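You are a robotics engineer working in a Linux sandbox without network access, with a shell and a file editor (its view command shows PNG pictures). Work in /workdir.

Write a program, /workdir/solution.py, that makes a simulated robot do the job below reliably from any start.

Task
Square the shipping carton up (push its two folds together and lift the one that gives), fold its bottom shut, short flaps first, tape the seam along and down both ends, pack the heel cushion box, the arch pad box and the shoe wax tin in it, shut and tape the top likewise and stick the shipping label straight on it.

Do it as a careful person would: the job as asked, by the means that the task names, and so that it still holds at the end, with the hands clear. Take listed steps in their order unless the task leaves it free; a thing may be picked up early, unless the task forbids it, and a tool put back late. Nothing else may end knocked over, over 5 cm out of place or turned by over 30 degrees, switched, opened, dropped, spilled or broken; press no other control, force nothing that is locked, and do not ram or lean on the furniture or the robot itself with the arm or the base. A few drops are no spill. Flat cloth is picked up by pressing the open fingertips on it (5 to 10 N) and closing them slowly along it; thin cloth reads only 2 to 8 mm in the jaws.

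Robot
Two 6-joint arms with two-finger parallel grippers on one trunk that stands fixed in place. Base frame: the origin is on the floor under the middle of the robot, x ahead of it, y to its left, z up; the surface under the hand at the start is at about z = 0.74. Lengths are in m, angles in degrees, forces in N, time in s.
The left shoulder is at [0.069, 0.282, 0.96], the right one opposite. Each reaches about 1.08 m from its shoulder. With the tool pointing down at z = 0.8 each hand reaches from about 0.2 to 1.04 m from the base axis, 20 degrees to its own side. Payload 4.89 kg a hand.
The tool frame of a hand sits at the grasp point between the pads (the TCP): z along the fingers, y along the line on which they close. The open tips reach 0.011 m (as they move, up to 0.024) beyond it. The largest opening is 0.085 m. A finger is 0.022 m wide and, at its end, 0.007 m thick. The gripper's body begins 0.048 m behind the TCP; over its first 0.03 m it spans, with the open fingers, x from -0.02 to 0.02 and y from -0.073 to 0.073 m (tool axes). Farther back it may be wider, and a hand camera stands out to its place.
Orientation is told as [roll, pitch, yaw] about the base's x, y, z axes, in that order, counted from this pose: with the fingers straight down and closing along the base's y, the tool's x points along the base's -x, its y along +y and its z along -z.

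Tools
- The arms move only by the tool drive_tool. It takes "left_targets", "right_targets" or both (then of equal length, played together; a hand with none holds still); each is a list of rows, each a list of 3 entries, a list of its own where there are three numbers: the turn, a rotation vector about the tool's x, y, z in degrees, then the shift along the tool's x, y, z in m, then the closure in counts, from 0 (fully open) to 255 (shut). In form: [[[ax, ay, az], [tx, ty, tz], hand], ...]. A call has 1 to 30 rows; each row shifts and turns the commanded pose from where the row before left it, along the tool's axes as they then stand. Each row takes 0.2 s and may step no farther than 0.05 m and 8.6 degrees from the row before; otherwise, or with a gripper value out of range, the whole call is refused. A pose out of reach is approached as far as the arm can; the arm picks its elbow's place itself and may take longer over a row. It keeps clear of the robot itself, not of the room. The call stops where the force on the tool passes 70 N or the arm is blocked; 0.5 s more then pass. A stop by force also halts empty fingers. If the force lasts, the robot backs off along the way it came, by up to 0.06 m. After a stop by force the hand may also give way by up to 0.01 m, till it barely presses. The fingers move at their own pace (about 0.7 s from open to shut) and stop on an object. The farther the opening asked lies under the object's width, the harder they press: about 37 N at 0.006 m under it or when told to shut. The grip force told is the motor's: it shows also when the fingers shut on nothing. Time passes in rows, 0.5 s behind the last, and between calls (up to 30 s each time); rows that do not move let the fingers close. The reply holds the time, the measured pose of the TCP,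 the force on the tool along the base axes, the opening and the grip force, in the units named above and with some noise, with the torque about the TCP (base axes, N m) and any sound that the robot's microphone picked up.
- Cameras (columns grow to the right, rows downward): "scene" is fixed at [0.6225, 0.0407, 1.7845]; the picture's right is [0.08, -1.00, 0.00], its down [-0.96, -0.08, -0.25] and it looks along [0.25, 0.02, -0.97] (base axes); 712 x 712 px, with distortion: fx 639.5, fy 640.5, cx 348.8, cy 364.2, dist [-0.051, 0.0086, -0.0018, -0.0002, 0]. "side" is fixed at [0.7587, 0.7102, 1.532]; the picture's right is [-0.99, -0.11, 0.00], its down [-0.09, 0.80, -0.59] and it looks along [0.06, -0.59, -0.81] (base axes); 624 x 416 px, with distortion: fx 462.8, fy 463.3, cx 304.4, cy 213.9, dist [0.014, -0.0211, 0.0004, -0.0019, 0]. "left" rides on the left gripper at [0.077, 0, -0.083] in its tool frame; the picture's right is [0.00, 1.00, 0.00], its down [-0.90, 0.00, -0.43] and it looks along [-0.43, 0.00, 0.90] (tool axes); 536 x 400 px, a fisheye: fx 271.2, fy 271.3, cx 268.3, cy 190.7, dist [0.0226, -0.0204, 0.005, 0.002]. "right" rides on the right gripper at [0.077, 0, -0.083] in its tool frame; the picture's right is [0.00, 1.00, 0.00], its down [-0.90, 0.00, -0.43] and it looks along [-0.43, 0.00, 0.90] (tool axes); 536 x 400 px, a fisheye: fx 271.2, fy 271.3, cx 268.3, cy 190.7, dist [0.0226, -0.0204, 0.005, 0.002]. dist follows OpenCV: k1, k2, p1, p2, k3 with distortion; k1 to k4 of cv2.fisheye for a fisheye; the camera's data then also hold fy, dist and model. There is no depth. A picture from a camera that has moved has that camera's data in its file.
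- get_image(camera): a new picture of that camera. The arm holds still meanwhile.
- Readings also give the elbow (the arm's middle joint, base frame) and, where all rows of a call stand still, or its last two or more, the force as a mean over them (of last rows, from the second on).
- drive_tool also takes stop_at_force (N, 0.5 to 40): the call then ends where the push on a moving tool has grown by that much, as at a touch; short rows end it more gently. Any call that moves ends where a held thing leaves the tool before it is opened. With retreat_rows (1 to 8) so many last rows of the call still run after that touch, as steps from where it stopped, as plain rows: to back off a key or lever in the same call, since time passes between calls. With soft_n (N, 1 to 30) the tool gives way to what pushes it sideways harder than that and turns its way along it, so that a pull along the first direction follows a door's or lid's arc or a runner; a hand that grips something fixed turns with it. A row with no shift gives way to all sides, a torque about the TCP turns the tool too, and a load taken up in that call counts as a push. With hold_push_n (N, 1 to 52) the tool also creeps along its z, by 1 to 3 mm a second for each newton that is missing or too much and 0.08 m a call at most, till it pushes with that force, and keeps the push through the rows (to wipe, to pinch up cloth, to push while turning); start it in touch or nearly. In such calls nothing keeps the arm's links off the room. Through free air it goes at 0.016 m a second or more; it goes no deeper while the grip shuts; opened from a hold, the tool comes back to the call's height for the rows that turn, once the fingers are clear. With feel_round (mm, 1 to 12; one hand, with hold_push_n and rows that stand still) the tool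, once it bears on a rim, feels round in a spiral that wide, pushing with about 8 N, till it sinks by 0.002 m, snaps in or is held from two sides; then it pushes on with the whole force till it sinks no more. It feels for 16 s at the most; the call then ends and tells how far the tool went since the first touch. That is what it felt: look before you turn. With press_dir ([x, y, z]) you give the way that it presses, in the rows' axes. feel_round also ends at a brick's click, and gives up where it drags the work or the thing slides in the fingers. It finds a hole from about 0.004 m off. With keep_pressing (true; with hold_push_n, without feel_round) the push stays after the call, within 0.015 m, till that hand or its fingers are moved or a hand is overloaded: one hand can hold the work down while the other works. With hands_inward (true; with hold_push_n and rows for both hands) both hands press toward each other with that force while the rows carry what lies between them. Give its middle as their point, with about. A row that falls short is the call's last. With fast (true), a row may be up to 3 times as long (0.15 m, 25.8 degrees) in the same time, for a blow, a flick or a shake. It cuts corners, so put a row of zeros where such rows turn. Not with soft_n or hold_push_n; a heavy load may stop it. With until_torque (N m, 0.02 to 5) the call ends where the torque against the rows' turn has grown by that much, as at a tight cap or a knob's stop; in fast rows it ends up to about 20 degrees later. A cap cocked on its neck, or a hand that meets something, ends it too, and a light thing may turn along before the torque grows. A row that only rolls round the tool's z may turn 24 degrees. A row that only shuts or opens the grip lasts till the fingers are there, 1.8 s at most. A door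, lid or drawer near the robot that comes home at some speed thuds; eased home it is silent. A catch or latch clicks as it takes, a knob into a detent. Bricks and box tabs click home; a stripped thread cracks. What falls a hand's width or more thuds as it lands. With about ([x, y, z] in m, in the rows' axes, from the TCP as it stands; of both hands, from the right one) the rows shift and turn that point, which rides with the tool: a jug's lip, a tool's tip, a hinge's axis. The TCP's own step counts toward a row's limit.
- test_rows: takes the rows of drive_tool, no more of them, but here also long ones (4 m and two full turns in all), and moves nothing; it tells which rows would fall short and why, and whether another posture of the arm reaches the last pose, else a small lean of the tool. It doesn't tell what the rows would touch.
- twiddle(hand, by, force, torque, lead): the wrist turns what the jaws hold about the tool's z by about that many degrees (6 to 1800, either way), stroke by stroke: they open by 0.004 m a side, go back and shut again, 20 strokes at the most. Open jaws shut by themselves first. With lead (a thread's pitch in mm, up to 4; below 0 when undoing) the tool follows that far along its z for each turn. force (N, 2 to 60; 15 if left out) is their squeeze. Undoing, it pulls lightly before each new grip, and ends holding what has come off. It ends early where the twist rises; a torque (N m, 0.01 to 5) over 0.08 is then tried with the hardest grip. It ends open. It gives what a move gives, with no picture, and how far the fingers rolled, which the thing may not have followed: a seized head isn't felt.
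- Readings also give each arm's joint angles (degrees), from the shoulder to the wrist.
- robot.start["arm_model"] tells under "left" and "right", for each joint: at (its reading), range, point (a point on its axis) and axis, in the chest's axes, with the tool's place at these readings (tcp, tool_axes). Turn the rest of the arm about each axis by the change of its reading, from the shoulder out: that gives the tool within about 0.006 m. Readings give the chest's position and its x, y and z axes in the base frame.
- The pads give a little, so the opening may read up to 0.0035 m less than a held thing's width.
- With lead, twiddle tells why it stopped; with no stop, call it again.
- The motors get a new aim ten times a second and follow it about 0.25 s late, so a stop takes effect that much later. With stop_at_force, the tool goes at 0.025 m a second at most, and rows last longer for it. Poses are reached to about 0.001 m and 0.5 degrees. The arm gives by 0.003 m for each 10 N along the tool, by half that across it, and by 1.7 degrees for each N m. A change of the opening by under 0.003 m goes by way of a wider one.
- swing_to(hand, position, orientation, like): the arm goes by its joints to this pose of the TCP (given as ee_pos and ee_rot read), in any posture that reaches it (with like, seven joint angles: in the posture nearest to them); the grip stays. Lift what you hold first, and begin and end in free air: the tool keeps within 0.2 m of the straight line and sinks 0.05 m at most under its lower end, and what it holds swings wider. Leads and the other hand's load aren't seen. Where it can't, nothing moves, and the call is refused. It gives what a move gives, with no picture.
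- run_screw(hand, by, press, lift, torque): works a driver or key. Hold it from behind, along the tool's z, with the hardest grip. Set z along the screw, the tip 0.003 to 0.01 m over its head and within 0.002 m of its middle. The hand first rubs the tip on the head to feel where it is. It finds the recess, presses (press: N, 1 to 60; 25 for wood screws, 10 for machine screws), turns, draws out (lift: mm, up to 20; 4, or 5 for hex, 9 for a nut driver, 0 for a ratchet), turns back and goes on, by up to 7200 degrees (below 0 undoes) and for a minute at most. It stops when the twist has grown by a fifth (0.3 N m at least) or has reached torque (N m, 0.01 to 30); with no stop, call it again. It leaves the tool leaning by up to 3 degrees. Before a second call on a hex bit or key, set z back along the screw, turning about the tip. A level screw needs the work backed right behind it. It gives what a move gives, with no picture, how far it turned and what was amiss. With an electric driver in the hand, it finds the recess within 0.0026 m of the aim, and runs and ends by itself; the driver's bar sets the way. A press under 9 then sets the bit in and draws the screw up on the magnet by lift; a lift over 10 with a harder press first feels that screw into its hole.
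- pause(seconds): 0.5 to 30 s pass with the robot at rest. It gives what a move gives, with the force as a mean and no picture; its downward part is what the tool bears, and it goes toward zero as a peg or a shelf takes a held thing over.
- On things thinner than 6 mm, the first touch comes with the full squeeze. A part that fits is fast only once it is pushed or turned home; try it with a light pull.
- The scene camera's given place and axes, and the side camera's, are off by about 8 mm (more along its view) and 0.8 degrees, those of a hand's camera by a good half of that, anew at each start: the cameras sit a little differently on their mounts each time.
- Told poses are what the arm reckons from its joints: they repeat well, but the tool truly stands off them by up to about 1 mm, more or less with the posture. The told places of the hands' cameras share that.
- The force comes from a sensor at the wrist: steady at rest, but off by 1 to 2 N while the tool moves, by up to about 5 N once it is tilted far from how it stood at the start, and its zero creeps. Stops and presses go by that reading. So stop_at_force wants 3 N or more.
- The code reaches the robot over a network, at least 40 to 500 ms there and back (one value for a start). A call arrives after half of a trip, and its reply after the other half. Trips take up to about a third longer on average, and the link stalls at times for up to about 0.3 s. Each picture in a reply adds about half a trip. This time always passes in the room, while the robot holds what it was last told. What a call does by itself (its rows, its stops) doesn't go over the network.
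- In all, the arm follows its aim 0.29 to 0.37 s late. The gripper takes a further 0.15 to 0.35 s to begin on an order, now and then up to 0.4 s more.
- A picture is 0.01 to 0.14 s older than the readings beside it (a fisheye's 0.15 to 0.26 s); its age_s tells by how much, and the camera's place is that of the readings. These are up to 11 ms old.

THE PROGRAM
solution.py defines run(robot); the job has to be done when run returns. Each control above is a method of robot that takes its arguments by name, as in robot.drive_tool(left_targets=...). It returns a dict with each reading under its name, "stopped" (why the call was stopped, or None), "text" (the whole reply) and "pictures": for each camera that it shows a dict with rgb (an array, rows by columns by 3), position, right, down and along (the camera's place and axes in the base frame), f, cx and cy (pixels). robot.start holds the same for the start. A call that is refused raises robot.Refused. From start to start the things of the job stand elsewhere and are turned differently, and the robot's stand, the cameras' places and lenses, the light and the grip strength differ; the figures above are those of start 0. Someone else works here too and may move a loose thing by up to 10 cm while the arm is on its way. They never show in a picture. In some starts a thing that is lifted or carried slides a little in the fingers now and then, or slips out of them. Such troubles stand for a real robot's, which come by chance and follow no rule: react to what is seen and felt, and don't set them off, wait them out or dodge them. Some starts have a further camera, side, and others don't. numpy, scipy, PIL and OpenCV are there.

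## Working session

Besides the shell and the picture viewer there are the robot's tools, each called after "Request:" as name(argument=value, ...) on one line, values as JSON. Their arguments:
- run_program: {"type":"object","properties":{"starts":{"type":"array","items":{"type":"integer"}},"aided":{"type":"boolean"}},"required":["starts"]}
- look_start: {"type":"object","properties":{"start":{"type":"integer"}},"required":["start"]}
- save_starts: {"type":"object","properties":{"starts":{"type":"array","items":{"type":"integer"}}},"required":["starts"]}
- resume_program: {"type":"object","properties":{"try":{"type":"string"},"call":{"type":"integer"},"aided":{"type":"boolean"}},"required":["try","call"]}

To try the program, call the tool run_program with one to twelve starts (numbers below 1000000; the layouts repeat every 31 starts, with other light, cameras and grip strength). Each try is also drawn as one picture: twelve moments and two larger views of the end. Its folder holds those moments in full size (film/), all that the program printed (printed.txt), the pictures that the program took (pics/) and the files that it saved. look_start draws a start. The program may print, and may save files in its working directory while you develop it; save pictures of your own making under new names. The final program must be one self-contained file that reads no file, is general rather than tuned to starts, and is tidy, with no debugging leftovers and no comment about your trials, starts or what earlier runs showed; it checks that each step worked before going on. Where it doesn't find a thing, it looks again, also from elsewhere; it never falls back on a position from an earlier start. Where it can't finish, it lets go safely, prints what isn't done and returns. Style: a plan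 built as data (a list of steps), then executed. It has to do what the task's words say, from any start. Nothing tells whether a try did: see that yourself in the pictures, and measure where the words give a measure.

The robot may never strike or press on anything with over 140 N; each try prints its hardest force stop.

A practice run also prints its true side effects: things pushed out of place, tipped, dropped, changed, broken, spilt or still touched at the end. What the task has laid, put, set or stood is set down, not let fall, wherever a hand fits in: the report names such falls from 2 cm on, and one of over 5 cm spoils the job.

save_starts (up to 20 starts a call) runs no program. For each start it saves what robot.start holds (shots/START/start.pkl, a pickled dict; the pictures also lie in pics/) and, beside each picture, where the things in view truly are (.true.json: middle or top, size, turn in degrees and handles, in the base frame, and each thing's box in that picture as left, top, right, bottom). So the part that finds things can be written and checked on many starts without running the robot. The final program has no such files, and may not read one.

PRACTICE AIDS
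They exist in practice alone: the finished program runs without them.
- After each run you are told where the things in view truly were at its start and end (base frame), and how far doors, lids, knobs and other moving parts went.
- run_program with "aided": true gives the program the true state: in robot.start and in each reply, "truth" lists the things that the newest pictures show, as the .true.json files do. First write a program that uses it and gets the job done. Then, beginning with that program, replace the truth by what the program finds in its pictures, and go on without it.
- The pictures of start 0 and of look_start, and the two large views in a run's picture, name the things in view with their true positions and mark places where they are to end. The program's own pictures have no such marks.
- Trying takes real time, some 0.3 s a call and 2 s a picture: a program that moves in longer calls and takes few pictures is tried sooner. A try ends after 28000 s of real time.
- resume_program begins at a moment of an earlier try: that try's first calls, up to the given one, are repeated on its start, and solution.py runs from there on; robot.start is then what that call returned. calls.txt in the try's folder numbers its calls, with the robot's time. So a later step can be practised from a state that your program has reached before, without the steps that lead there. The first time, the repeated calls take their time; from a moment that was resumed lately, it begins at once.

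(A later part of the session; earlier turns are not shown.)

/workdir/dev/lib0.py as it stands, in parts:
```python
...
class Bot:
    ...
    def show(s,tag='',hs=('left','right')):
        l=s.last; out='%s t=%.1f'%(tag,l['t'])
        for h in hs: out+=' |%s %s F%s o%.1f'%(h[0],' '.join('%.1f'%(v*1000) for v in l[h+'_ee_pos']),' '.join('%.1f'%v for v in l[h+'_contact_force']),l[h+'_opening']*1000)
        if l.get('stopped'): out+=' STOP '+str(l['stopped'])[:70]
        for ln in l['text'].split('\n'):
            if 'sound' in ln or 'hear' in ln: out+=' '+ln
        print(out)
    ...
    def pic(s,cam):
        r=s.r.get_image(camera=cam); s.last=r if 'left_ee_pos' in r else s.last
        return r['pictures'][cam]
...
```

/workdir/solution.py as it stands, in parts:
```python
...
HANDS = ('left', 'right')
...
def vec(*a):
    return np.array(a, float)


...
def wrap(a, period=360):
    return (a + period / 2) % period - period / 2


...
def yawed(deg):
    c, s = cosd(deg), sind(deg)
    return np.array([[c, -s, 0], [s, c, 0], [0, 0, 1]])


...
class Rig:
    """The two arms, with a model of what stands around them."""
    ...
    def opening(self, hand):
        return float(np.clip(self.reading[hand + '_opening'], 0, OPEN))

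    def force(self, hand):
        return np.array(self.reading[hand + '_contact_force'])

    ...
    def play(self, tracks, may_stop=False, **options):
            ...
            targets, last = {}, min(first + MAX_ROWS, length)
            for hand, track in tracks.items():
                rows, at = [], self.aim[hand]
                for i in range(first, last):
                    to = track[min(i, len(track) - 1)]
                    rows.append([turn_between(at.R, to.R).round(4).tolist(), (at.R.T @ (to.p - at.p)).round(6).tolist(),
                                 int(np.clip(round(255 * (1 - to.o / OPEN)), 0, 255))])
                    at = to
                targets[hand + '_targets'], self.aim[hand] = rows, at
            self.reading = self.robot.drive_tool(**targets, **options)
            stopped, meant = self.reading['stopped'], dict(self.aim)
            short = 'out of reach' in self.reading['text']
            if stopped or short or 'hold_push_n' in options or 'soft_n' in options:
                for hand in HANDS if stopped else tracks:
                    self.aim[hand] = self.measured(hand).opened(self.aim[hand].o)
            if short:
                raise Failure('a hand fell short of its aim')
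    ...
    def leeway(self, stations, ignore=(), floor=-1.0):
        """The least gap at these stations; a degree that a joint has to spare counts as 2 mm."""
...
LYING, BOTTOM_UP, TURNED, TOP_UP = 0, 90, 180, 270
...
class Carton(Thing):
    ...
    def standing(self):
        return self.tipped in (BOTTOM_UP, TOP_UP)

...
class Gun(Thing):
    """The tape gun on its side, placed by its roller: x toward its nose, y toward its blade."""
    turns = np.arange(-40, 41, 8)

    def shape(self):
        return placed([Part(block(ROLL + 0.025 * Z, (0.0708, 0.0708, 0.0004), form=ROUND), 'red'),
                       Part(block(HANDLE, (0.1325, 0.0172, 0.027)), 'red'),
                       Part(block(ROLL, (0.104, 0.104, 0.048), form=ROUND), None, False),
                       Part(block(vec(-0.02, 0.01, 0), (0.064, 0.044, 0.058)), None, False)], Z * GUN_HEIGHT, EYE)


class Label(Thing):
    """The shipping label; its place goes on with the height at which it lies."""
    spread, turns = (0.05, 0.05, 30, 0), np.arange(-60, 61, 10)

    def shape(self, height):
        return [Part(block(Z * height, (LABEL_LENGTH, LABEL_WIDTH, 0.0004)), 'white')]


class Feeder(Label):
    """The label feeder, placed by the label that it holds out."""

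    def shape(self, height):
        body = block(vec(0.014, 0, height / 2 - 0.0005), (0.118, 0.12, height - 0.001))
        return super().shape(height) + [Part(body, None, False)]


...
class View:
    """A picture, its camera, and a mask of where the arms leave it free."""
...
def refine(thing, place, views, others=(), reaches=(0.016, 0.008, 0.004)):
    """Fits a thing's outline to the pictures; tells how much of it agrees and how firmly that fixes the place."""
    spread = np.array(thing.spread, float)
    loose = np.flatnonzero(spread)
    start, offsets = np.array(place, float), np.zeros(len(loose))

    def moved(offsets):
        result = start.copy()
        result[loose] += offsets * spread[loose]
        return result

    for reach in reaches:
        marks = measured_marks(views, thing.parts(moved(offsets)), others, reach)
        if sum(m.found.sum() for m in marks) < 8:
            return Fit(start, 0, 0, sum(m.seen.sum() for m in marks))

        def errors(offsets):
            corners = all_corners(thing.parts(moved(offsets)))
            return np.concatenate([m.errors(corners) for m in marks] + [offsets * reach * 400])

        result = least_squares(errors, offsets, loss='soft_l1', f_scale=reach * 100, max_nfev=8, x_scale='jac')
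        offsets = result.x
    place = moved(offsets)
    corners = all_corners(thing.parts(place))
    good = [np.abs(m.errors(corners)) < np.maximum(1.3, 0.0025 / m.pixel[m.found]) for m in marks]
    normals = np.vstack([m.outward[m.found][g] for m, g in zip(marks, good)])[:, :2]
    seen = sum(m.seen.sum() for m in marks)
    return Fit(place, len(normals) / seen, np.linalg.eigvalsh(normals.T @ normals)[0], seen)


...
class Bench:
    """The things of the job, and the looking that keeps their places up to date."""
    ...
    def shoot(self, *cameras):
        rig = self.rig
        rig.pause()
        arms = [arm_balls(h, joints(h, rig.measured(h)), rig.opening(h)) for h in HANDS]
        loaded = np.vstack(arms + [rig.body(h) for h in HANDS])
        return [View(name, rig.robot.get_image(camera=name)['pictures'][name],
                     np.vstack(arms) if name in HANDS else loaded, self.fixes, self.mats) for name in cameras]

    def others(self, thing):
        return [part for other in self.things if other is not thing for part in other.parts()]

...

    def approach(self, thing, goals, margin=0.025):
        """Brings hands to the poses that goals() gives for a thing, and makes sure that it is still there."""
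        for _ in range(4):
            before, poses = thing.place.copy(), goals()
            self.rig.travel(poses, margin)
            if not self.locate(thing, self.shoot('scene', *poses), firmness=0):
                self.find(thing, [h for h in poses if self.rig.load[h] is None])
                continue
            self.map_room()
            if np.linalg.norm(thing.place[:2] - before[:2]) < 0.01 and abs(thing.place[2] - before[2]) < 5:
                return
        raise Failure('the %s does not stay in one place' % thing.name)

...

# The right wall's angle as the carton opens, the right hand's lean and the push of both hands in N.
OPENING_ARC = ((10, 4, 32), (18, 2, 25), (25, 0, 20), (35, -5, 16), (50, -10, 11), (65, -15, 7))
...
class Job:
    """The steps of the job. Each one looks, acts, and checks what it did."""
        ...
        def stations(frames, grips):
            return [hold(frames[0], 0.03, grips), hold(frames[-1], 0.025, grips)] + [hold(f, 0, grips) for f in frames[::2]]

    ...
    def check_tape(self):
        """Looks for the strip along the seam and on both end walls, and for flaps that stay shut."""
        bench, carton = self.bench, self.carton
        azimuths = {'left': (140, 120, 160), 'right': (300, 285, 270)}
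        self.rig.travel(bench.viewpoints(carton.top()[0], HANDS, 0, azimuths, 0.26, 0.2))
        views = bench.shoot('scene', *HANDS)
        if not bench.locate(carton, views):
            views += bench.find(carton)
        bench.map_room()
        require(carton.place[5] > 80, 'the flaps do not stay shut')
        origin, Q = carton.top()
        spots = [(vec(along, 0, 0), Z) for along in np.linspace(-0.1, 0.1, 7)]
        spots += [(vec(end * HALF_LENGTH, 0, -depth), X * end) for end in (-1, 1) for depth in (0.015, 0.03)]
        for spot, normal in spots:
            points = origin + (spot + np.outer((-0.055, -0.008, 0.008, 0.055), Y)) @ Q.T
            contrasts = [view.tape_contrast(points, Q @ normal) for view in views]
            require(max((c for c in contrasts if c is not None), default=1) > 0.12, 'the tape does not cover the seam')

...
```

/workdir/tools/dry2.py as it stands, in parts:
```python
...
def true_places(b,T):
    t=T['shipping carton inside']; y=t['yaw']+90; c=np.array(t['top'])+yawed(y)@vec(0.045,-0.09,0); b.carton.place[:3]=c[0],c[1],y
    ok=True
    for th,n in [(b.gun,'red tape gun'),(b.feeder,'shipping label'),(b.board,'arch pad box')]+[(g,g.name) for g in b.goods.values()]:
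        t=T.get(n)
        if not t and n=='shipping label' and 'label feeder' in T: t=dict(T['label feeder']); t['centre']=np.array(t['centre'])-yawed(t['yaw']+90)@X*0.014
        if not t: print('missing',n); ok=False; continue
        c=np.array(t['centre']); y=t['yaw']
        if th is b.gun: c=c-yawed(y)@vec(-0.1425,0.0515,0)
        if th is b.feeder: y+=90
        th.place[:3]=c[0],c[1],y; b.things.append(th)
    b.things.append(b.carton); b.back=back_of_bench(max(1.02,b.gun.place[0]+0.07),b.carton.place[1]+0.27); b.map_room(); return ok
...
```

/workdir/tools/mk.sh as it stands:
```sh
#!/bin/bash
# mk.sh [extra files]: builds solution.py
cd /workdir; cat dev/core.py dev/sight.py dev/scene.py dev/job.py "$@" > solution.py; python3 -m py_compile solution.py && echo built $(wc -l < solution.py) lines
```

```bash
cd /workdir && mv dev/dbg.py dev/dbg_old.py && cat > dev/dbg.py <<'EOF'


# ==== development harness (not part of the final program)
import sys, pickle, copy, base64, zlib, time, traceback
_log = open('log.txt', 'w')
_print = print
def log(*a): _log.write(' '.join(str(v) for v in a) + '\n'); _log.flush()
def print(*a): _print(*a); log('PRINT', *a)
np.set_printoptions(precision=1, suppress=True, linewidth=200)
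FALLBACK = True
RESUME = None
D = dict(n=0, truth={}, views=[], fits=[], states={})
def mm(v): return ' '.join('%.1f' % (x * 1000) for x in v)
def nn(v, f='%.1f'): return ' '.join(f % x for x in v)
def caller():
    f = sys._getframe(2); tag = ''
    while f.f_code.co_name in ('play', 'move', 'travel', 'grip', 'roll', 'approach', 'pause', 'shoot', 'find', '<listcomp>', 'call', '_shoot'):
        if f.f_code.co_name in ('travel', 'grip', 'approach', 'find'): tag += '/' + f.f_code.co_name[:2]
        f = f.f_back
    return '%s:%d%s' % (f.f_code.co_name, f.f_lineno, tag)
class Spy:
    def __init__(s, robot): s.r = robot; s.start = robot.start; s.Refused = robot.Refused
    def __getattr__(s, name):
        def call(**kw):
            who = caller(); l = getattr(s.r, name)(**kw); D['n'] += 1
            if l.get('truth'):
                for t in l['truth']: D['truth'][t['name']] = t
                D['fresh'] = {t['name'] for t in l['truth']} | D.get('fresh', set())
            if name == 'get_image': return l
            D['fresh'] = set()
            hs = [h for h in HANDS if h + '_targets' in kw]
            if name == 'pause' and kw['seconds'] < 0.6: return l
            out = '%3d %5.1f %s[%d]' % (D['n'], l['t'], who, len(kw[hs[0] + '_targets']) if hs else 0)
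            for h in hs or HANDS:
                out += ' |%s %s F%s o%.1f' % (h[0], nn(np.array(l[h + '_ee_pos']) * 1000, '%.0f'), nn(l[h + '_contact_force']), l[h + '_opening'] * 1000)
            if l.get('stopped'): out += ' STOP ' + str(l['stopped'])[:110]
            for ln in l['text'].split('\n'):
                if 'heard' in ln or 'reach' in ln: out += ' ' + ln[:150]
            log(out)
            return l
        return call
def true_place(th):
    T = D['truth']
    if isinstance(th, Carton):
        g = lambda n: T.get('shipping carton ' + n)
        if 'shipping carton' not in D['fresh'] or not (g('back wall') and g('left wall') and g('right wall')): return None
        mid = (np.array(T['shipping carton']['centre']) + g('back wall')['centre']) / 2
        a = np.array(g('left wall')['centre']) - g('right wall')['centre']
        end = 'bottom' if th.tipped == BOTTOM_UP else 'top'
        fl = [np.mean([(g('%s %s flap' % (s, end)) or {'now': np.nan})['now'] for s in ss]) for ss in (('left', 'right'), ('front', 'back'))] if th.standing() else [0, 0]
        return np.r_[mid[:2], np.degrees(np.arctan2(-a[0], a[1])), g('left wall')['now'], fl]
    name = {'tape gun': 'red tape gun', 'label feeder': 'shipping label', 'label': 'shipping label'}.get(th.name, th.name)
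    if name not in D['fresh']: return None
    t = T[name]; c = np.array(t['centre']); y = t['yaw']
    if isinstance(th, Gun): c = c - yawed(y) @ vec(-0.1425, 0.0515, 0)
    if isinstance(th, Label): y += 90
    if isinstance(th, Feeder) and abs(c[2] - 0.815) > 0.003: return None
    y = th.place[2] + wrap(y - th.place[2], 180 if not isinstance(th, Gun) else 360)
    if isinstance(th, Tin): y = th.place[2]
    return np.r_[c[:2], y, th.place[3:]]
def tell():
    o = []
    for n, t in D['truth'].items():
        if n not in D['fresh']: continue
        m = n.replace('shipping ', '').replace('carton ', '')
        if 'now' in t:
            if abs(t['now']) > 0.6 and 'back wall' not in m and 'right wall' not in m: o.append('%s=%.0f' % (''.join(w[0] for w in m.split()), t['now']))
        elif n == 'shipping carton': o.append('z%.0f tilt%s' % (t['centre'][2] * 1000, t.get('tilt')))
    return ' '.join(sorted(o))
_View = View.__init__
def _view_init(self, name, picture, arms, fixes, mats):
    self.index = len(D['views'])
    D['views'].append(dict(name=name, call=D['n'], picture={k: v for k, v in picture.items() if k != 'rgb'}, arms=arms.astype(np.float32), mats=dict(mats)))
    _View(self, name, picture, arms, fixes, mats)
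View.__init__ = _view_init
_refine = refine
def refine(thing, place, views, others=(), *a, **k):
    fit = _refine(thing, place, views, others, *a, **k)
    D['last'] = D.get('last', []) + [fit]
    if isinstance(thing, Held):
        D['fits'].append(dict(call=D['n'], thing=copy.deepcopy(thing), views=[v.index for v in views], others=others, fixes=copy.deepcopy(views[0].fixes), truth=copy.deepcopy(D['truth'])))
        log('   HELD#%d' % (len(D['fits']) - 1), thing.name, mm(fit.place[:3]), '%.1f share %.2f firm %.0f seen %d' % (fit.place[3], fit.share, fit.firmness, fit.seen))
    return fit
_locate = Bench.locate
def locate(self, thing, views, *a, **k):
    D['last'] = []; before = thing.place.copy(); c0 = time.process_time()
    rec = dict(call=D['n'], thing=copy.deepcopy(thing), views=[v.index for v in views], others=self.others(thing), fixes=copy.deepcopy(self.fixes), args=(a, k))
    ok = _locate(self, thing, views, *a, **k)
    tp = true_place(thing); rec.update(true=tp, result=thing.place.copy(), ok=ok); D['fits'].append(rec)
    fit = next((f for f in D['last'] if f.place is thing.place), None) or max(D['last'], key=lambda f: f.share)
    out = '   %s#%d %s %s %s | sh %.2f fm %.0f n %d fits %d cpu %.1f' % ('loc' if ok else 'NOTFOUND', len(D['fits']) - 1, thing.name[:9], mm(thing.place[:2]), nn(thing.place[2:] * ([1, 1000] if len(thing.place) == 4 else 1)), fit.share, fit.firmness, fit.seen, len(D['last']), time.process_time() - c0)
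    bad = False
    if tp is not None:
        e = thing.place - tp; out += ' | err %s %s' % (mm(e[:2]), nn(e[2:] if isinstance(thing, Carton) else e[2:3]))
        bad = np.linalg.norm(e[:2]) > 0.007 or abs(e[2]) > 4 or (isinstance(thing, Carton) and (abs(e[3]) > 6 or np.abs(e[4:]).max() > 25))
        if isinstance(thing, Carton): out += ' ' + tell()
        if bad: out += ' BAD'
        if FALLBACK and (bad or (not ok and not k.get('region'))): thing.place = tp; ok = True; out += ' ->truth'
    if bad or not ok or isinstance(thing, Carton) or not any(thing is t for t in self.things) or np.linalg.norm(thing.place[:2] - before[:2]) > 0.003: log(out)
    return ok
Bench.locate = locate
_contrast = View.tape_contrast
def _tc(self, points, normal):
    c = _contrast(self, points, normal); D.setdefault('tc', []).append('%s:%s' % (self.name[0], '-' if c is None else '%.2f' % c)); return c
View.tape_contrast = _tc
_require = require
def require(condition, complaint):
    if 'tape does not cover' in complaint:
        log('   tape', ' '.join(D.pop('tc', [])), 'ok' if condition else 'BAD')
        if FALLBACK and D['truth']: return
    _require(condition, complaint)
_choose = Rig.choose
def choose(self, options, stations, ignore=(), enough=0.02):
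    o = _choose(self, options, stations, ignore, enough)
    if not isinstance(o, Pose) and not (isinstance(o, tuple) and isinstance(o[0], Pose)): log('      choose', o if not isinstance(o, tuple) else [v for v in o if np.isscalar(v)], '%.3f' % self.leeway(stations(o), ignore))
    return o
Rig.choose = choose
def dump():
    pickle.dump({k: D[k] for k in ('views', 'fits', 'states')}, open('dump.pkl', 'wb'))
class _P(pickle.Pickler):
    def persistent_id(s, o):
        if isinstance(o, Spy): return 'robot'
        if isinstance(o, type) and globals().get(o.__name__) is o and o.__module__ == Job.__module__: return 'cls:' + o.__name__
        if isinstance(o, dict) and 'pictures' in o and 'left_ee_pos' in o: return 'reading'
def freeze(o):
    import io; b = io.BytesIO(); _P(b).dump(o); return b.getvalue()
def thaw(b, robot=None):
    import io
    class U(pickle.Unpickler):
        def persistent_load(s, i): return robot if i == 'robot' else robot and robot.start if i == 'reading' else globals()[i[4:]]
    return U(io.BytesIO(b)).load()
def dump(): open('dump.pkl', 'wb').write(freeze({k: D[k] for k in ('views', 'fits', 'states')}))
def _watched(number, step):
    def action(job, *a):
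        D['states'][D['n']] = (number, freeze(job)); dump()
        log('== step', number, step.title, 'after call', D['n'])
        try: return step.action(job, *a)
        except Failure as e:
            log('FAILURE', e, [(f.name, f.lineno) for f in traceback.extract_tb(e.__traceback__)][1:]); raise
    return step._replace(action=action)
PLAN = [_watched(i, s) for i, s in enumerate(PLAN)]
_run, _Job = run, Job.__init__
def run(robot):
    global PLAN
    spy = Spy(robot)
    if RESUME:
        D['n'], number, blob = pickle.loads(zlib.decompress(base64.b64decode(RESUME)))
        def init(self, robot):
            _Job(self, robot); self.__dict__.update(thaw(blob, spy).__dict__)
        Job.__init__ = init; PLAN = PLAN[number:]
    if globals().get('LAST_STEP'): PLAN = PLAN[:len(PLAN) - (STEPS - 1 - LAST_STEP)]
    try: _run(spy)
    except Exception: log(traceback.format_exc()); raise
    finally: dump()
STEPS = len(PLAN)
EOF
cat > tools/res.py <<'EOF'
# res.py run_dir call [last_step]: builds solution.py that resumes from the step that began after that call
import sys,pickle,io,zlib,base64,subprocess
class U(pickle.Unpickler):
    def persistent_load(s,i): return type('C',(),{'__new__':lambda c,*a:object.__new__(c)})
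d=U(open('/workdir/runs/%s/dump.pkl'%sys.argv[1],'rb')).load(); n=int(sys.argv[2]); number,blob=d['states'][n]
open('/tmp/resume.py','w').write('RESUME=%r\n'%base64.b64encode(zlib.compress(pickle.dumps((n,number,blob)))).decode()+('LAST_STEP=%s\n'%sys.argv[3] if len(sys.argv)>3 else ''))
subprocess.run(['/workdir/tools/mk.sh','dev/dbg.py','/tmp/resume.py']); print('step',number)
EOF
tools/mk.sh dev/dbg.py
```

```text
built 1768 lines
```

Request:
run_program(starts=[2,0,8,22], aided=true)

```text
start 2: the program ran to its end; ended at 52 s after 29 calls; force stops 0; side effects: none; picture: runs/028_start2/film.png
truly, at the start (base frame, m): shipping carton middle [0.788, 0.07, 0.742], turned -90.0 degrees; heel cushion box middle [0.853, 0.449, 0.767], turned -171.0 degrees; shipping carton inside top [0.743, 0.07, 0.833], turned -90.0 degrees; arch pad box middle [0.865, 0.37, 0.764], turned -171.0 degrees; shoe wax tin middle [0.877, 0.292, 0.761], turned -171.0 degrees; shipping label middle [0.709, -0.34, 0.815], turned -90.0 degrees; shipping carton back bottom flap middle [0.692, -0.11, 0.752], turned to 0.0 degrees (shut 90.0, open 0.0); shipping carton right bottom flap middle [0.696, -0.13, 0.745], turned to -0.0 degrees (shut 90.0, open 0.0); shipping carton back wall middle [0.788, -0.11, 0.752], turned to 178.0 degrees (shut 90.0, open 0.0); shipping carton right wall middle [0.788, -0.13, 0.745], turned to 2.0 degrees (shut 90.0, open 0.0); label feeder middle [0.723, -0.34, 0.777], turned -90.0 degrees; shipping carton back top flap middle [0.884, -0.11, 0.752], turned to 0.0 degrees (shut 90.0, open 0.0); shipping carton right top flap middle [0.88, -0.13, 0.745], turned to -0.0 degrees (shut 90.0, open 0.0); shipping carton front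 bottom flap middle [0.692, 0.07, 0.742], turned to 0.0 degrees (shut 90.0, open 0.0); shipping carton left bottom flap middle [0.696, 0.09, 0.749], turned to 0.0 degrees (shut 90.0, open 0.0); shipping carton left wall middle [0.788, 0.09, 0.749], turned to 2.0 degrees (shut 90.0, open 0.0)
truly, at the end (base frame, m): shipping carton middle [0.788, 0.047, 0.742], turned -90.0 degrees; heel cushion box middle [0.853, 0.449, 0.767], turned -171.0 degrees; shipping carton inside top [0.743, 0.047, 0.833], turned -90.0 degrees; arch pad box middle [0.865, 0.37, 0.764], turned -171.0 degrees; shoe wax tin middle [0.877, 0.292, 0.761], turned -171.0 degrees; shipping label middle [0.709, -0.34, 0.815], turned -90.0 degrees; shipping carton back bottom flap middle [0.691, -0.124, 0.798], turned to -0.0 degrees (shut 90.0, open 0.0); shipping carton back wall middle [0.787, -0.125, 0.798], turned to 162.9 degrees (shut 90.0, open 0.0); shipping carton left bottom flap middle [0.695, 0.072, 0.772], turned to -0.0 degrees (shut 90.0, open 0.0); shipping carton right bottom flap middle [0.695, -0.149, 0.768], turned to -0.0 degrees (shut 90.0, open 0.0); shipping carton right wall middle [0.787, -0.149, 0.768], turned to 17.1 degrees (shut 90.0, open 0.0); shipping carton left wall middle [0.788, 0.072, 0.772], turned to 17.1 degrees (shut 90.0, open 0.0); shipping carton front bottom flap middle [0.691, 0.048, 0.742], turned to 0.0 degrees (shut 90.0, open 0.0); shipping carton back top flap middle [0.884, -0.125, 0.798], turned to -0.0 degrees (shut 90.0, open 0.0); label feeder middle [0.723, -0.34, 0.777], turned -90.0 degrees; shipping carton right top flap middle [0.88, -0.149, 0.768], turned to -0.0 degrees (shut 90.0, open 0.0)
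truly, parts that move: shipping carton back bottom flap turns from 90 (shut) to 0 (open) degrees: 0 at the start, 0 to 0 on the way, -0 at the end; shipping carton right bottom flap turns from 90 (shut) to 0 (open) degrees: -0 at the start, -0 to -0 on the way, -0 at the end; shipping carton back wall turns from 90 (shut) to 0 (open) degrees: 178 at the start, 113.3 to 178 on the way, 162.9 at the end; shipping carton right wall turns from 90 (shut) to 0 (open) degrees: 2 at the start, 2 to 66.7 on the way, 17.1 at the end; shipping carton back top flap turns from 90 (shut) to 0 (open) degrees: 0 at the start, 0 to 0 on the way, -0 at the end; shipping carton right top flap turns from 90 (shut) to 0 (open) degrees: -0 at the start, -0 to -0 on the way, -0 at the end; shipping carton front bottom flap turns from 90 (shut) to 0 (open) degrees: 0 at the start, 0 to 0 on the way, 0 at the end; shipping carton left bottom flap turns from 90 (shut) to 0 (open) degrees: 0 at the start, 0 to 0 on the way, -0 at the end
Could not push the folds together and lift one: the carton did not open.
Not done: push the folds together and lift one; set the carton square; stand it bottom up; turn its bottom seam to the gun; fold the short bottom flaps; fold the long bottom flaps; tape the bottom; lay the carton on its side; stand it top up; turn its top seam to the gun; pack the heel cushion box; pack the arch pad box; pack the shoe wax tin; fold the short top flaps; fold the long top flaps; tape the top; stick the label on; take the hands away.

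start 0: the program ran to its end; ended at 50 s after 27 calls; force stops 0; side effects: none; picture: runs/028_start0/film.png
truly, at the start (base frame, m): shipping carton middle [0.845, 0.09, 0.742], turned -107.0 degrees; heel cushion box middle [0.872, 0.438, 0.767], turned 136.0 degrees; shipping carton inside top [0.803, 0.103, 0.833], turned -107.0 degrees; arch pad box middle [0.817, 0.381, 0.764], turned 136.0 degrees; shoe wax tin middle [0.762, 0.323, 0.761], turned 136.0 degrees; shipping label middle [0.717, -0.301, 0.815], turned -104.0 degrees; shipping carton back bottom flap middle [0.7, -0.053, 0.752], turned to 0.0 degrees (shut 90.0, open 0.0); shipping carton right bottom flap middle [0.698, -0.074, 0.745], turned to -0.0 degrees (shut 90.0, open 0.0); label feeder middle [0.731, -0.304, 0.777], turned -104.0 degrees; shipping carton back wall middle [0.792, -0.082, 0.752], turned to 178.0 degrees (shut 90.0, open 0.0); shipping carton back top flap middle [0.884, -0.111, 0.752], turned to 0.0 degrees (shut 90.0, open 0.0); shipping carton front bottom flap middle [0.754, 0.118, 0.742], turned to 0.0 degrees (shut 90.0, open 0.0); shipping carton left bottom flap middle [0.763, 0.136, 0.749], turned to 0.0 degrees (shut 90.0, open 0.0); order board middle [0.818, 0.382, 0.744], turned 136.0 degrees; red tape gun middle [0.883, -0.338, 0.769], turned 90.0 degrees
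truly, at the end (base frame, m): shipping carton middle [0.749, 0.114, 0.742], turned -81.0 degrees; heel cushion box middle [0.872, 0.438, 0.767], turned 136.0 degrees; shipping carton inside top [0.705, 0.107, 0.833], turned -81.0 degrees; arch pad box middle [0.817, 0.381, 0.764], turned 136.0 degrees; shoe wax tin middle [0.762, 0.323, 0.761], turned 136.0 degrees; shipping label middle [0.717, -0.301, 0.815], turned -104.0 degrees; shipping carton back bottom flap middle [0.684, -0.079, 0.752], turned to 0.0 degrees (shut 90.0, open 0.0); shipping carton left bottom flap middle [0.655, 0.119, 0.749], turned to 0.0 degrees (shut 90.0, open 0.0); shipping carton front bottom flap middle [0.654, 0.098, 0.742], turned to 0.1 degrees (shut 90.0, open 0.0); shipping carton back wall middle [0.779, -0.063, 0.752], turned to 178.0 degrees (shut 90.0, open 0.0); shipping carton left wall middle [0.746, 0.134, 0.749], turned to 2.0 degrees (shut 90.0, open 0.0); label feeder middle [0.731, -0.304, 0.777], turned -104.0 degrees; shipping carton back top flap middle [0.874, -0.048, 0.752], turned to 0.0 degrees (shut 90.0, open 0.0); shipping carton left top flap middle [0.837, 0.149, 0.749], turned to 0.0 degrees (shut 90.0, open 0.0); shipping carton front top flap middle [0.844, 0.13, 0.742], turned to 0.0 degrees (shut 90.0, open 0.0); red tape gun middle [0.883, -0.338, 0.769], turned 90.0 degrees
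truly, parts that move: shipping carton back bottom flap turns from 90 (shut) to 0 (open) degrees: 0 at the start, 0 to 0 on the way, 0 at the end; shipping carton right bottom flap turns from 90 (shut) to 0 (open) degrees: -0 at the start, -0 to -0 on the way, -0 at the end; shipping carton back wall turns from 90 (shut) to 0 (open) degrees: 178 at the start, 178 to 178 on the way, 178 at the end; shipping carton back top flap turns from 90 (shut) to 0 (open) degrees: 0 at the start, 0 to 0 on the way, 0 at the end; shipping carton front bottom flap turns from 90 (shut) to 0 (open) degrees: 0 at the start, 0 to 0.1 on the way, 0.1 at the end; shipping carton left bottom flap turns from 90 (shut) to 0 (open) degrees: 0 at the start, 0 to 0 on the way, 0 at the end; shipping carton left wall turns from 90 (shut) to 0 (open) degrees: 2 at the start, 2 to 2 on the way, 2 at the end; shipping carton left top flap turns from 90 (shut) to 0 (open) degrees: 0 at the start, 0 to 0 on the way, 0 at the end
Could not make room at the folds of the carton: the carton did not slide along.
Not done: make room at the folds of the carton; push the folds together and lift one; set the carton square; stand it bottom up; turn its bottom seam to the gun; fold the short bottom flaps; fold the long bottom flaps; tape the bottom; lay the carton on its side; stand it top up; turn its top seam to the gun; pack the heel cushion box; pack the arch pad box; pack the shoe wax tin; fold the short top flaps; fold the long top flaps; tape the top; stick the label on; take the hands away.

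start 8: the program ran to its end; ended at 69 s after 43 calls; force stops 0; side effects: none; picture: runs/028_start8/film.png
truly, at the start (base frame, m): shipping carton middle [0.812, 0.119, 0.742], turned -74.0 degrees; heel cushion box middle [0.968, 0.394, 0.767], turned 108.0 degrees; shipping carton inside top [0.769, 0.107, 0.833], turned -74.0 degrees; arch pad box middle [0.892, 0.37, 0.764], turned 108.0 degrees; shoe wax tin middle [0.817, 0.346, 0.761], turned 108.0 degrees; shipping label middle [0.696, -0.338, 0.815], turned -65.0 degrees; label feeder middle [0.708, -0.333, 0.777], turned -65.0 degrees; order board middle [0.894, 0.371, 0.744], turned 108.0 degrees; shipping carton back bottom flap middle [0.769, -0.08, 0.752], turned to 0.0 degrees (shut 90.0, open 0.0); shipping carton right bottom flap middle [0.778, -0.099, 0.745], turned to -0.0 degrees (shut 90.0, open 0.0); shipping carton left bottom flap middle [0.718, 0.113, 0.749], turned to 0.0 degrees (shut 90.0, open 0.0); shipping carton left wall middle [0.807, 0.138, 0.749], turned to 2.0 degrees (shut 90.0, open 0.0); shipping carton front bottom flap middle [0.719, 0.093, 0.742], turned to 0.0 degrees (shut 90.0, open 0.0); shipping carton left top flap middle [0.895, 0.164, 0.749], turned to 0.0 degrees (shut 90.0, open 0.0); shipping carton back wall middle [0.861, -0.054, 0.752], turned to 178.0 degrees (shut 90.0, open 0.0); shipping carton right wall middle [0.867, -0.074, 0.745], turned to 2.0 degrees (shut 90.0, open 0.0)
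truly, at the end (base frame, m): shipping carton middle [0.754, 0.107, 0.742], turned -90.0 degrees; heel cushion box middle [0.968, 0.394, 0.767], turned 108.0 degrees; shipping carton inside top [0.709, 0.107, 0.833], turned -90.0 degrees; arch pad box middle [0.892, 0.37, 0.764], turned 108.0 degrees; shoe wax tin middle [0.817, 0.346, 0.761], turned 108.0 degrees; shipping label middle [0.696, -0.338, 0.815], turned -65.0 degrees; shipping carton back bottom flap middle [0.657, -0.066, 0.797], turned to 0.0 degrees (shut 90.0, open 0.0); shipping carton back wall middle [0.753, -0.066, 0.797], turned to 163.4 degrees (shut 90.0, open 0.0); shipping carton right bottom flap middle [0.661, -0.09, 0.768], turned to 0.0 degrees (shut 90.0, open 0.0); shipping carton left bottom flap middle [0.661, 0.131, 0.771], turned to 0.0 degrees (shut 90.0, open 0.0); shipping carton right wall middle [0.753, -0.09, 0.768], turned to 16.6 degrees (shut 90.0, open 0.0); shipping carton front bottom flap middle [0.657, 0.107, 0.742], turned to 0.1 degrees (shut 90.0, open 0.0); shipping carton left wall middle [0.754, 0.131, 0.771], turned to 16.6 degrees (shut 90.0, open 0.0); shipping carton back top flap middle [0.85, -0.066, 0.797], turned to 0.0 degrees (shut 90.0, open 0.0); shipping carton right top flap middle [0.846, -0.09, 0.768], turned to 0.0 degrees (shut 90.0, open 0.0); label feeder middle [0.708, -0.333, 0.777], turned -65.0 degrees
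truly, parts that move: shipping carton back bottom flap turns from 90 (shut) to 0 (open) degrees: 0 at the start, 0 to 0 on the way, 0 at the end; shipping carton right bottom flap turns from 90 (shut) to 0 (open) degrees: -0 at the start, -0 to -0 on the way, 0 at the end; shipping carton left bottom flap turns from 90 (shut) to 0 (open) degrees: 0 at the start, 0 to 0 on the way, 0 at the end; shipping carton left wall turns from 90 (shut) to 0 (open) degrees: 2 at the start, 2 to 66.8 on the way, 16.6 at the end; shipping carton front bottom flap turns from 90 (shut) to 0 (open) degrees: 0 at the start, 0 to 0.1 on the way, 0.1 at the end; shipping carton left top flap turns from 90 (shut) to 0 (open) degrees: 0 at the start, 0 to 0 on the way, 0 at the end; shipping carton back wall turns from 90 (shut) to 0 (open) degrees: 178 at the start, 113.2 to 178 on the way, 163.4 at the end; shipping carton right wall turns from 90 (shut) to 0 (open) degrees: 2 at the start, 2 to 66.8 on the way, 16.6 at the end
Could not push the folds together and lift one: the carton did not open.
Not done: push the folds together and lift one; set the carton square; stand it bottom up; turn its bottom seam to the gun; fold the short bottom flaps; fold the long bottom flaps; tape the bottom; lay the carton on its side; stand it top up; turn its top seam to the gun; pack the heel cushion box; pack the arch pad box; pack the shoe wax tin; fold the short top flaps; fold the long top flaps; tape the top; stick the label on; take the hands away.

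start 22: the program ran to its end; ended at 84 s after 47 calls; force stops 0; side effects: none; picture: runs/028_start22/film.png
truly, at the start (base frame, m): heel cushion box middle [0.84, 0.464, 0.767], turned 63.0 degrees; shipping carton inside top [0.798, 0.159, 0.833], turned -117.0 degrees; arch pad box middle [0.768, 0.5, 0.764], turned 63.0 degrees; shoe wax tin middle [0.698, 0.536, 0.761], turned 63.0 degrees; shipping label middle [0.689, -0.253, 0.815], turned -112.0 degrees; order board middle [0.77, 0.499, 0.744], turned 63.0 degrees; shipping carton right bottom flap middle [0.666, 0.001, 0.745], turned to -0.0 degrees (shut 90.0, open 0.0); shipping carton back bottom flap middle [0.672, 0.021, 0.752], turned to 0.0 degrees (shut 90.0, open 0.0); label feeder middle [0.702, -0.258, 0.777], turned -112.0 degrees; shipping carton right wall middle [0.749, -0.04, 0.745], turned to 2.0 degrees (shut 90.0, open 0.0); shipping carton back wall middle [0.758, -0.022, 0.752], turned to 178.0 degrees (shut 90.0, open 0.0); shipping carton left bottom flap middle [0.765, 0.198, 0.749], turned to 0.0 degrees (shut 90.0, open 0.0); shipping carton front bottom flap middle [0.752, 0.182, 0.742], turned to 0.0 degrees (shut 90.0, open 0.0); shipping carton right top flap middle [0.832, -0.082, 0.745], turned to -0.0 degrees (shut 90.0, open 0.0); shipping carton back top flap middle [0.844, -0.065, 0.752], turned to 0.0 degrees (shut 90.0, open 0.0)
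truly, at the end (base frame, m): shipping carton middle [0.752, 0.136, 0.742], turned -91.0 degrees; heel cushion box middle [0.84, 0.464, 0.767], turned 63.0 degrees; shipping carton inside top [0.708, 0.136, 0.833], turned -91.0 degrees; arch pad box middle [0.768, 0.5, 0.764], turned 63.0 degrees; shoe wax tin middle [0.698, 0.536, 0.761], turned 63.0 degrees; shipping label middle [0.689, -0.253, 0.815], turned -112.0 degrees; shipping carton back bottom flap middle [0.654, -0.035, 0.798], turned to -0.0 degrees (shut 90.0, open 0.0); shipping carton back wall middle [0.75, -0.036, 0.798], turned to 163.1 degrees (shut 90.0, open 0.0); shipping carton right bottom flap middle [0.658, -0.06, 0.768], turned to 0.0 degrees (shut 90.0, open 0.0); shipping carton left bottom flap middle [0.66, 0.161, 0.772], turned to -0.0 degrees (shut 90.0, open 0.0); shipping carton right wall middle [0.75, -0.061, 0.768], turned to 16.9 degrees (shut 90.0, open 0.0); shipping carton left wall middle [0.753, 0.16, 0.772], turned to 16.9 degrees (shut 90.0, open 0.0); shipping carton front bottom flap middle [0.656, 0.137, 0.742], turned to 0.0 degrees (shut 90.0, open 0.0); shipping carton back top flap middle [0.847, -0.038, 0.798], turned to -0.0 degrees (shut 90.0, open 0.0); label feeder middle [0.702, -0.258, 0.777], turned -112.0 degrees; shipping carton right top flap middle [0.843, -0.062, 0.768], turned to -0.0 degrees (shut 90.0, open 0.0)
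truly, parts that move: shipping carton right bottom flap turns from 90 (shut) to 0 (open) degrees: -0 at the start, -0 to -0 on the way, 0 at the end; shipping carton back bottom flap turns from 90 (shut) to 0 (open) degrees: 0 at the start, 0 to 0 on the way, -0 at the end; shipping carton right wall turns from 90 (shut) to 0 (open) degrees: 2 at the start, 2 to 66.3 on the way, 16.9 at the end; shipping carton back wall turns from 90 (shut) to 0 (open) degrees: 178 at the start, 113.7 to 178 on the way, 163.1 at the end; shipping carton left bottom flap turns from 90 (shut) to 0 (open) degrees: 0 at the start, 0 to 0 on the way, -0 at the end; shipping carton front bottom flap turns from 90 (shut) to 0 (open) degrees: 0 at the start, 0 to 0 on the way, 0 at the end; shipping carton right top flap turns from 90 (shut) to 0 (open) degrees: -0 at the start, -0 to -0 on the way, -0 at the end; shipping carton back top flap turns from 90 (shut) to 0 (open) degrees: 0 at the start, 0 to 0 on the way, -0 at the end
Could not push the folds together and lift one: the carton did not open.
Not done: push the folds together and lift one; set the carton square; stand it bottom up; turn its bottom seam to the gun; fold the short bottom flaps; fold the long bottom flaps; tape the bottom; lay the carton on its side; stand it top up; turn its top seam to the gun; pack the heel cushion box; pack the arch pad box; pack the shoe wax tin; fold the short top flaps; fold the long top flaps; tape the top; stick the label on; take the hands away.
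```

```bash
cd /workdir; cat runs/028_start2/log.txt | cut -c1-220; cat runs/028_start0/log.txt | cut -c1-220;  cat runs/028_start22/log.txt | cut -c1-220; ls runs/028_start2 runs/028_start2/pics; tail -3 runs/028_start2/calls.txt
```

```text
== step 0 find the things on the bench after call 0
  1   1.9 survey:1010/tr[5] |l 642 323 1134 F0.3 -0.6 0.2 o85.3 |r 641 -263 1134 F-0.3 0.2 -0.8 o85.3
  6   7.5 survey:1016/tr[11] |l 754 114 1048 F-0.7 -0.7 2.1 o85.3 |r 655 -76 1048 F-0.5 -0.1 -0.5 o85.3
 10  11.8 survey:1016/tr[8] |l 655 24 1048 F-0.5 -1.2 1.0 o85.3 |r 755 -167 1048 F-1.5 -0.4 -0.7 o85.3
   loc#0 tape gun 936.7 -261.8 90.4 | sh 0.92 fm 45 n 325 fits 3 cpu 1.1 | err -2.8 0.7 0.4
   loc#1 label fee 708.4 -339.6 0.0 75.0 | sh 0.99 fm 89 n 262 fits 3 cpu 1.0 | err -0.6 0.4 0.0
   loc#2 heel cush 853.7 451.0 8.9 10.5 | sh 0.75 fm 57 n 292 fits 3 cpu 1.4 | err 0.7 2.0 -0.1
   loc#3 arch pad  867.0 372.1 9.0 6.4 | sh 0.80 fm 54 n 294 fits 3 cpu 1.3 | err 2.0 2.1 0.0
   loc#4 shoe wax  877.6 292.3 0.0 8.3 | sh 0.85 fm 88 n 367 fits 3 cpu 0.5 | err 0.6 0.3 0.0
   loc#5 order boa 866.3 372.7 8.3 | sh 0.93 fm 84 n 407 fits 3 cpu 1.2
== step 1 make room at the folds of the carton after call 13
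== step 2 push the folds together and lift one after call 13
 14  26.3 open_up:1207/tr/ap[22] |l 788 196 872 F-0.6 -0.2 0.5 o52.4 |r 786 -237 872 F-0.7 0.5 -0.1 o52.1
   loc#6 carton 787.3 -20.3 -0.2 2.0 0.0 0.0 | sh 0.99 fm 159 n 376 fits 1 cpu 0.1 | err -0.7 -0.3 -0.2 0.0 0.0 0.0 lw=2 z742 tilt0
      choose 0 0.040
 19  29.7 open_up:1209[2] |l 788 196 782 F0.0 -0.3 0.9 o52.4 |r 786 -238 783 F0.0 0.7 -0.6 o52.4
 20  32.5 open_up:1212[10] |l 788 190 762 F-0.3 4.7 1.2 o52.4 |r 786 -232 793 F0.3 -3.4 -0.7 o52.1
 21  34.8 open_up:1213[7] |l 788 190 762 F-1.2 31.4 1.9 o52.4 |r 787 -229 790 F-1.0 -30.1 2.9 o52.4
 22  38.9 open_up:1214[16] |l 788 166 761 F0.0 3.6 -0.9 o52.4 |r 786 -149 923 F0.8 -3.9 2.1 o52.4
 23  42.5 open_up:1215[0] |l 788 166 761 F0.0 3.0 -1.2 o52.4 |r 786 -149 923 F0.3 -3.5 1.5 o52.4
 24  45.0 open_up:1216[8] |l 788 177 791 F-0.4 0.8 0.0 o52.4 |r 787 -246 872 F0.4 -0.2 0.0 o52.4
 25  50.4 open_up:1220/tr/fi[20] |l 649 51 1064 F-0.2 -1.5 1.6 o85.3 |r 696 -160 1064 F-0.2 0.2 -1.0 o85.3
   loc#7 carton 787.0 -38.8 -0.3 17.3 0.0 0.0 | sh 0.97 fm 156 n 479 fits 8 cpu 1.2 | err -0.5 0.2 -0.0 0.2 0.0 0.0 lw=17 z742 tilt0
   loc#10 heel cush 855.5 453.7 9.0 6.3 | sh 0.99 fm 23 n 89 fits 1 cpu 0.1 | err 2.5 4.7 0.0
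FAILURE the carton did not open [('open_up', 1221), ('require', 1724), ('require', 1130)]
PRINT Could not push the folds together and lift one: the carton did not open.
PRINT Not done: push the folds together and lift one; set the carton square; stand it bottom up; turn its bottom seam to the gun; fold the short bottom flaps; fold the long bottom flaps; tape the bottom; lay the carton o
== step 0 find the things on the bench after call 0
  1   1.9 survey:1010/tr[5] |l 642 323 1134 F0.5 0.9 -0.1 o85.2 |r 642 -263 1134 F0.1 0.5 -0.4 o85.2
  6   8.2 survey:1016/tr[11] |l 779 138 1048 F0.2 0.8 0.2 o85.2 |r 679 -52 1048 F0.2 -0.2 -0.8 o85.2
 10  13.0 survey:1016/tr[8] |l 680 48 1048 F1.0 0.7 -0.6 o85.2 |r 779 -142 1048 F0.1 -0.2 -0.1 o85.2
   loc#0 tape gun 933.1 -194.2 90.1 | sh 0.90 fm 56 n 358 fits 3 cpu 1.0 | err -1.4 1.3 0.1
   loc#1 label fee 717.6 -300.6 -13.4 75.0 | sh 0.99 fm 91 n 282 fits 3 cpu 1.0 | err 0.6 0.4 0.6
   loc#2 heel cush 873.9 441.1 -44.1 10.2 | sh 0.63 fm 48 n 309 fits 3 cpu 1.3 | err 1.9 3.1 -0.1
   loc#3 arch pad  818.3 382.6 -44.3 6.3 | sh 0.85 fm 77 n 300 fits 3 cpu 1.3 | err 1.3 1.6 -0.3
   loc#4 shoe wax  762.2 323.5 0.0 8.3 | sh 0.84 fm 96 n 396 fits 3 cpu 0.5 | err 0.2 0.5 0.0
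   loc#5 order boa 819.0 383.3 -43.6 | sh 0.93 fm 74 n 447 fits 3 cpu 1.2
== step 1 make room at the folds of the carton after call 13
      choose [0.15, 0] 0.067
 14  29.0 make_room:1187/tr/ap[25] |l 863 147 860 F-0.1 -0.2 -0.2 o52.4 |r 774 -140 860 F0.2 -0.5 -0.1 o52.0
   loc#6 carton 818.1 3.2 -17.3 2.0 0.0 0.0 | sh 0.93 fm 92 n 307 fits 1 cpu 0.1
 19  33.4 make_room:1189[2] |l 863 146 786 F-0.8 -0.2 0.5 o52.4 |r 774 -140 785 F0.0 -0.6 0.2 o52.4
 20  38.9 make_room:1190[22] |l 734 173 771 F2.3 1.7 11.1 o52.4 |r 770 -126 772 F-0.9 -0.3 14.4 o49.9
 21  40.3 make_room:1191[3] |l 732 173 789 F-0.1 0.9 0.2 o51.6 |r 769 -126 790 F-0.5 -1.1 -0.6 o52.8 STOP stopped in row 3 (right hand): the held thing left the tool; the commanded pose is now the measured one
 22  41.6 make_room:1191[2] |l 732 172 860 F0.3 0.0 0.0 o51.6 |r 767 -126 859 F0.4 -0.1 -0.8 o52.8
 23  46.8 make_room:1193/tr/fi[19] |l 611 102 1015 F0.5 1.0 -0.6 o85.2 |r 657 -107 1014 F0.2 0.4 -0.5 o85.2
   loc#7 carton 763.7 25.6 9.3 2.0 0.0 0.0 | sh 0.99 fm 220 n 602 fits 1 cpu 0.1
FAILURE the carton did not slide along [('make_room', 1194), ('require', 1724), ('require', 1130)]
PRINT Could not make room at the folds of the carton: the carton did not slide along.
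PRINT Not done: make room at the folds of the carton; push the folds together and lift one; set the carton square; stand it bottom up; turn its bottom seam to the gun; fold the short bottom flaps; fold the long bottom fl
== step 0 find the things on the bench after call 0
  1   2.1 survey:1010/tr[6] |l 642 323 1134 F0.0 0.7 0.2 o85.3 |r 642 -264 1134 F-0.4 0.4 1.9 o85.3
  6   7.6 survey:1016/tr[10] |l 766 210 1048 F0.9 1.0 0.9 o85.3 |r 667 20 1048 F0.6 0.3 1.3 o85.3
 10  12.0 survey:1016/tr[8] |l 668 120 1048 F0.2 0.6 0.7 o85.3 |r 766 -70 1048 F1.2 0.4 0.6 o85.3
   loc#0 tape gun 941.4 -155.8 94.1 | sh 0.95 fm 48 n 344 fits 3 cpu 1.0 | err -0.6 2.2 1.1
   loc#1 label fee 691.1 -252.0 -21.9 75.0 | sh 0.99 fm 89 n 292 fits 3 cpu 1.0 | err 2.1 1.0 0.1
   loc#2 heel cush 839.7 465.8 64.1 10.9 | sh 0.83 fm 30 n 260 fits 3 cpu 1.4 | err -0.3 1.8 1.1
   loc#3 arch pad  768.2 501.6 63.8 10.0 | sh 0.78 fm 20 n 207 fits 3 cpu 1.3 | err 0.2 1.6 0.8
   loc#4 shoe wax  696.7 536.6 0.0 9.7 | sh 0.91 fm 39 n 186 fits 3 cpu 0.5 | err -1.3 0.6 0.0
   NOTFOUND#5 order boa 0.0 0.0 0.0 | sh 0.58 fm 92 n 527 fits 3 cpu 1.2
 14  23.8 hunt:1036/tr[10] |l 656 491 1079 F0.4 0.7 0.6 o85.3
   loc#6 order boa 770.2 500.0 63.2 | sh 0.90 fm 34 n 150 fits 3 cpu 0.3 | err 0.2 1.0 0.2
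== step 1 make room at the folds of the carton after call 17
      choose [0.15, 0] 0.075
 18  32.8 make_room:1187/tr/ap[26] |l 866 194 860 F0.5 -0.3 0.5 o52.6 |r 732 -75 860 F0.7 0.7 0.9 o52.6
   loc#7 carton 798.3 57.5 -26.6 2.0 0.0 0.0 | sh 0.92 fm 96 n 332 fits 1 cpu 0.1 | err 0.3 -1.0 -0.1 0.0 0.0 0.0 lw=2 z742 tilt0
 23  36.6 make_room:1189[2] |l 866 192 785 F0.3 0.2 0.6 o52.6 |r 731 -77 786 F0.5 1.1 1.7 o52.6
 24  42.1 make_room:1190[23] |l 754 219 770 F6.5 -1.2 11.2 o54.0 |r 752 -81 772 F2.5 -1.6 15.3 o54.4
 25  43.4 make_room:1191[3] |l 752 221 792 F2.4 1.5 -2.7 o51.5 |r 751 -81 791 F1.0 -0.4 -2.1 o51.8 STOP stopped in row 3 (left hand): the held thing left the tool; the commanded pose is now the measured one
 26  44.7 make_room:1191[2] |l 748 218 863 F0.3 0.1 -0.2 o51.5 |r 747 -80 863 F1.2 0.2 0.1 o51.8
 27  50.0 make_room:1193/tr/fi[20] |l 608 148 1017 F0.2 1.3 1.0 o85.3 |r 654 -61 1018 F0.7 1.0 1.2 o85.0
   loc#8 carton 753.2 70.8 -0.5 2.0 0.0 0.0 | sh 1.00 fm 205 n 548 fits 1 cpu 0.1 | err 0.7 0.8 0.1 0.0 0.0 0.0 lw=2 z742 tilt0
== step 2 push the folds together and lift one after call 31
 32  57.9 open_up:1207/tr/ap[19] |l 753 285 875 F-0.1 0.0 0.1 o52.6 |r 749 -146 876 F0.9 0.6 0.8 o51.8
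   loc#15 carton 753.3 70.2 -0.5 2.0 0.0 0.0 | sh 0.88 fm 96 n 328 fits 1 cpu 0.1 | err 0.8 0.2 0.0 0.0 0.0 0.0 lw=2 z742 tilt0
      choose 0 0.045
 37  61.4 open_up:1209[2] |l 754 285 785 F0.4 -0.6 0.4 o52.6 |r 750 -146 786 F0.6 0.5 1.2 o51.8
 38  64.3 open_up:1212[10] |l 754 281 765 F0.0 9.7 0.1 o52.6 |r 750 -141 796 F0.1 -8.3 0.5 o51.8
 39  66.6 open_up:1213[7] |l 754 281 765 F0.3 33.7 0.9 o52.6 |r 751 -139 794 F-1.8 -35.3 4.8 o51.8
 40  70.7 open_up:1214[16] |l 753 256 764 F1.4 7.7 -1.0 o52.6 |r 749 -58 930 F-0.7 -3.7 8.3 o52.6
 41  74.4 open_up:1215[0] |l 753 256 764 F0.9 7.2 -0.7 o52.6 |r 749 -58 930 F-0.5 -4.0 8.7 o52.6
 42  76.9 open_up:1216[8] |l 754 265 794 F0.5 -0.5 -0.1 o52.6 |r 749 -155 875 F-0.6 0.2 0.9 o51.8
 43  82.3 open_up:1220/tr/fi[20] |l 612 140 1066 F0.0 1.0 0.9 o85.3 |r 658 -69 1066 F0.8 -0.3 1.4 o85.0
   loc#16 carton 752.2 50.8 -0.6 17.2 0.0 0.0 | sh 0.95 fm 136 n 465 fits 8 cpu 1.2 | err 1.2 0.8 0.2 0.3 0.0 0.0 lw=17 z742 tilt0
FAILURE the carton did not open [('open_up', 1221), ('require', 1724), ('require', 1130)]
PRINT Could not push the folds together and lift one: the carton did not open.
PRINT Not done: push the folds together and lift one; set the carton square; stand it bottom up; turn its bottom seam to the gun; fold the short bottom flaps; fold the long bottom flaps; tape the bottom; lay the carton o
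runs/028_start2:
calls.txt
dump.pkl
film
film.png
log.txt
pics
printed.txt
solution.py

runs/028_start2/pics:
000_left.json
000_left.png
000_right.json
000_right.png
000_scene.json
000_scene.png
000_side.json
000_side.png
003_scene.json
003_scene.png
004_left.json
004_left.png
005_right.json
005_right.png
009_left.json
009_left.png
010_right.json
010_right.png
013_left.json
013_left.png
014_right.json
014_right.png
018_scene.json
018_scene.png
019_left.json
019_left.png
020_right.json
020_right.png
032_scene.json
032_scene.png
033_left.json
033_left.png
034_right.json
034_right.png
27 51.7 s get_image
28 52.0 s get_image
29 52.2 s get_image
```

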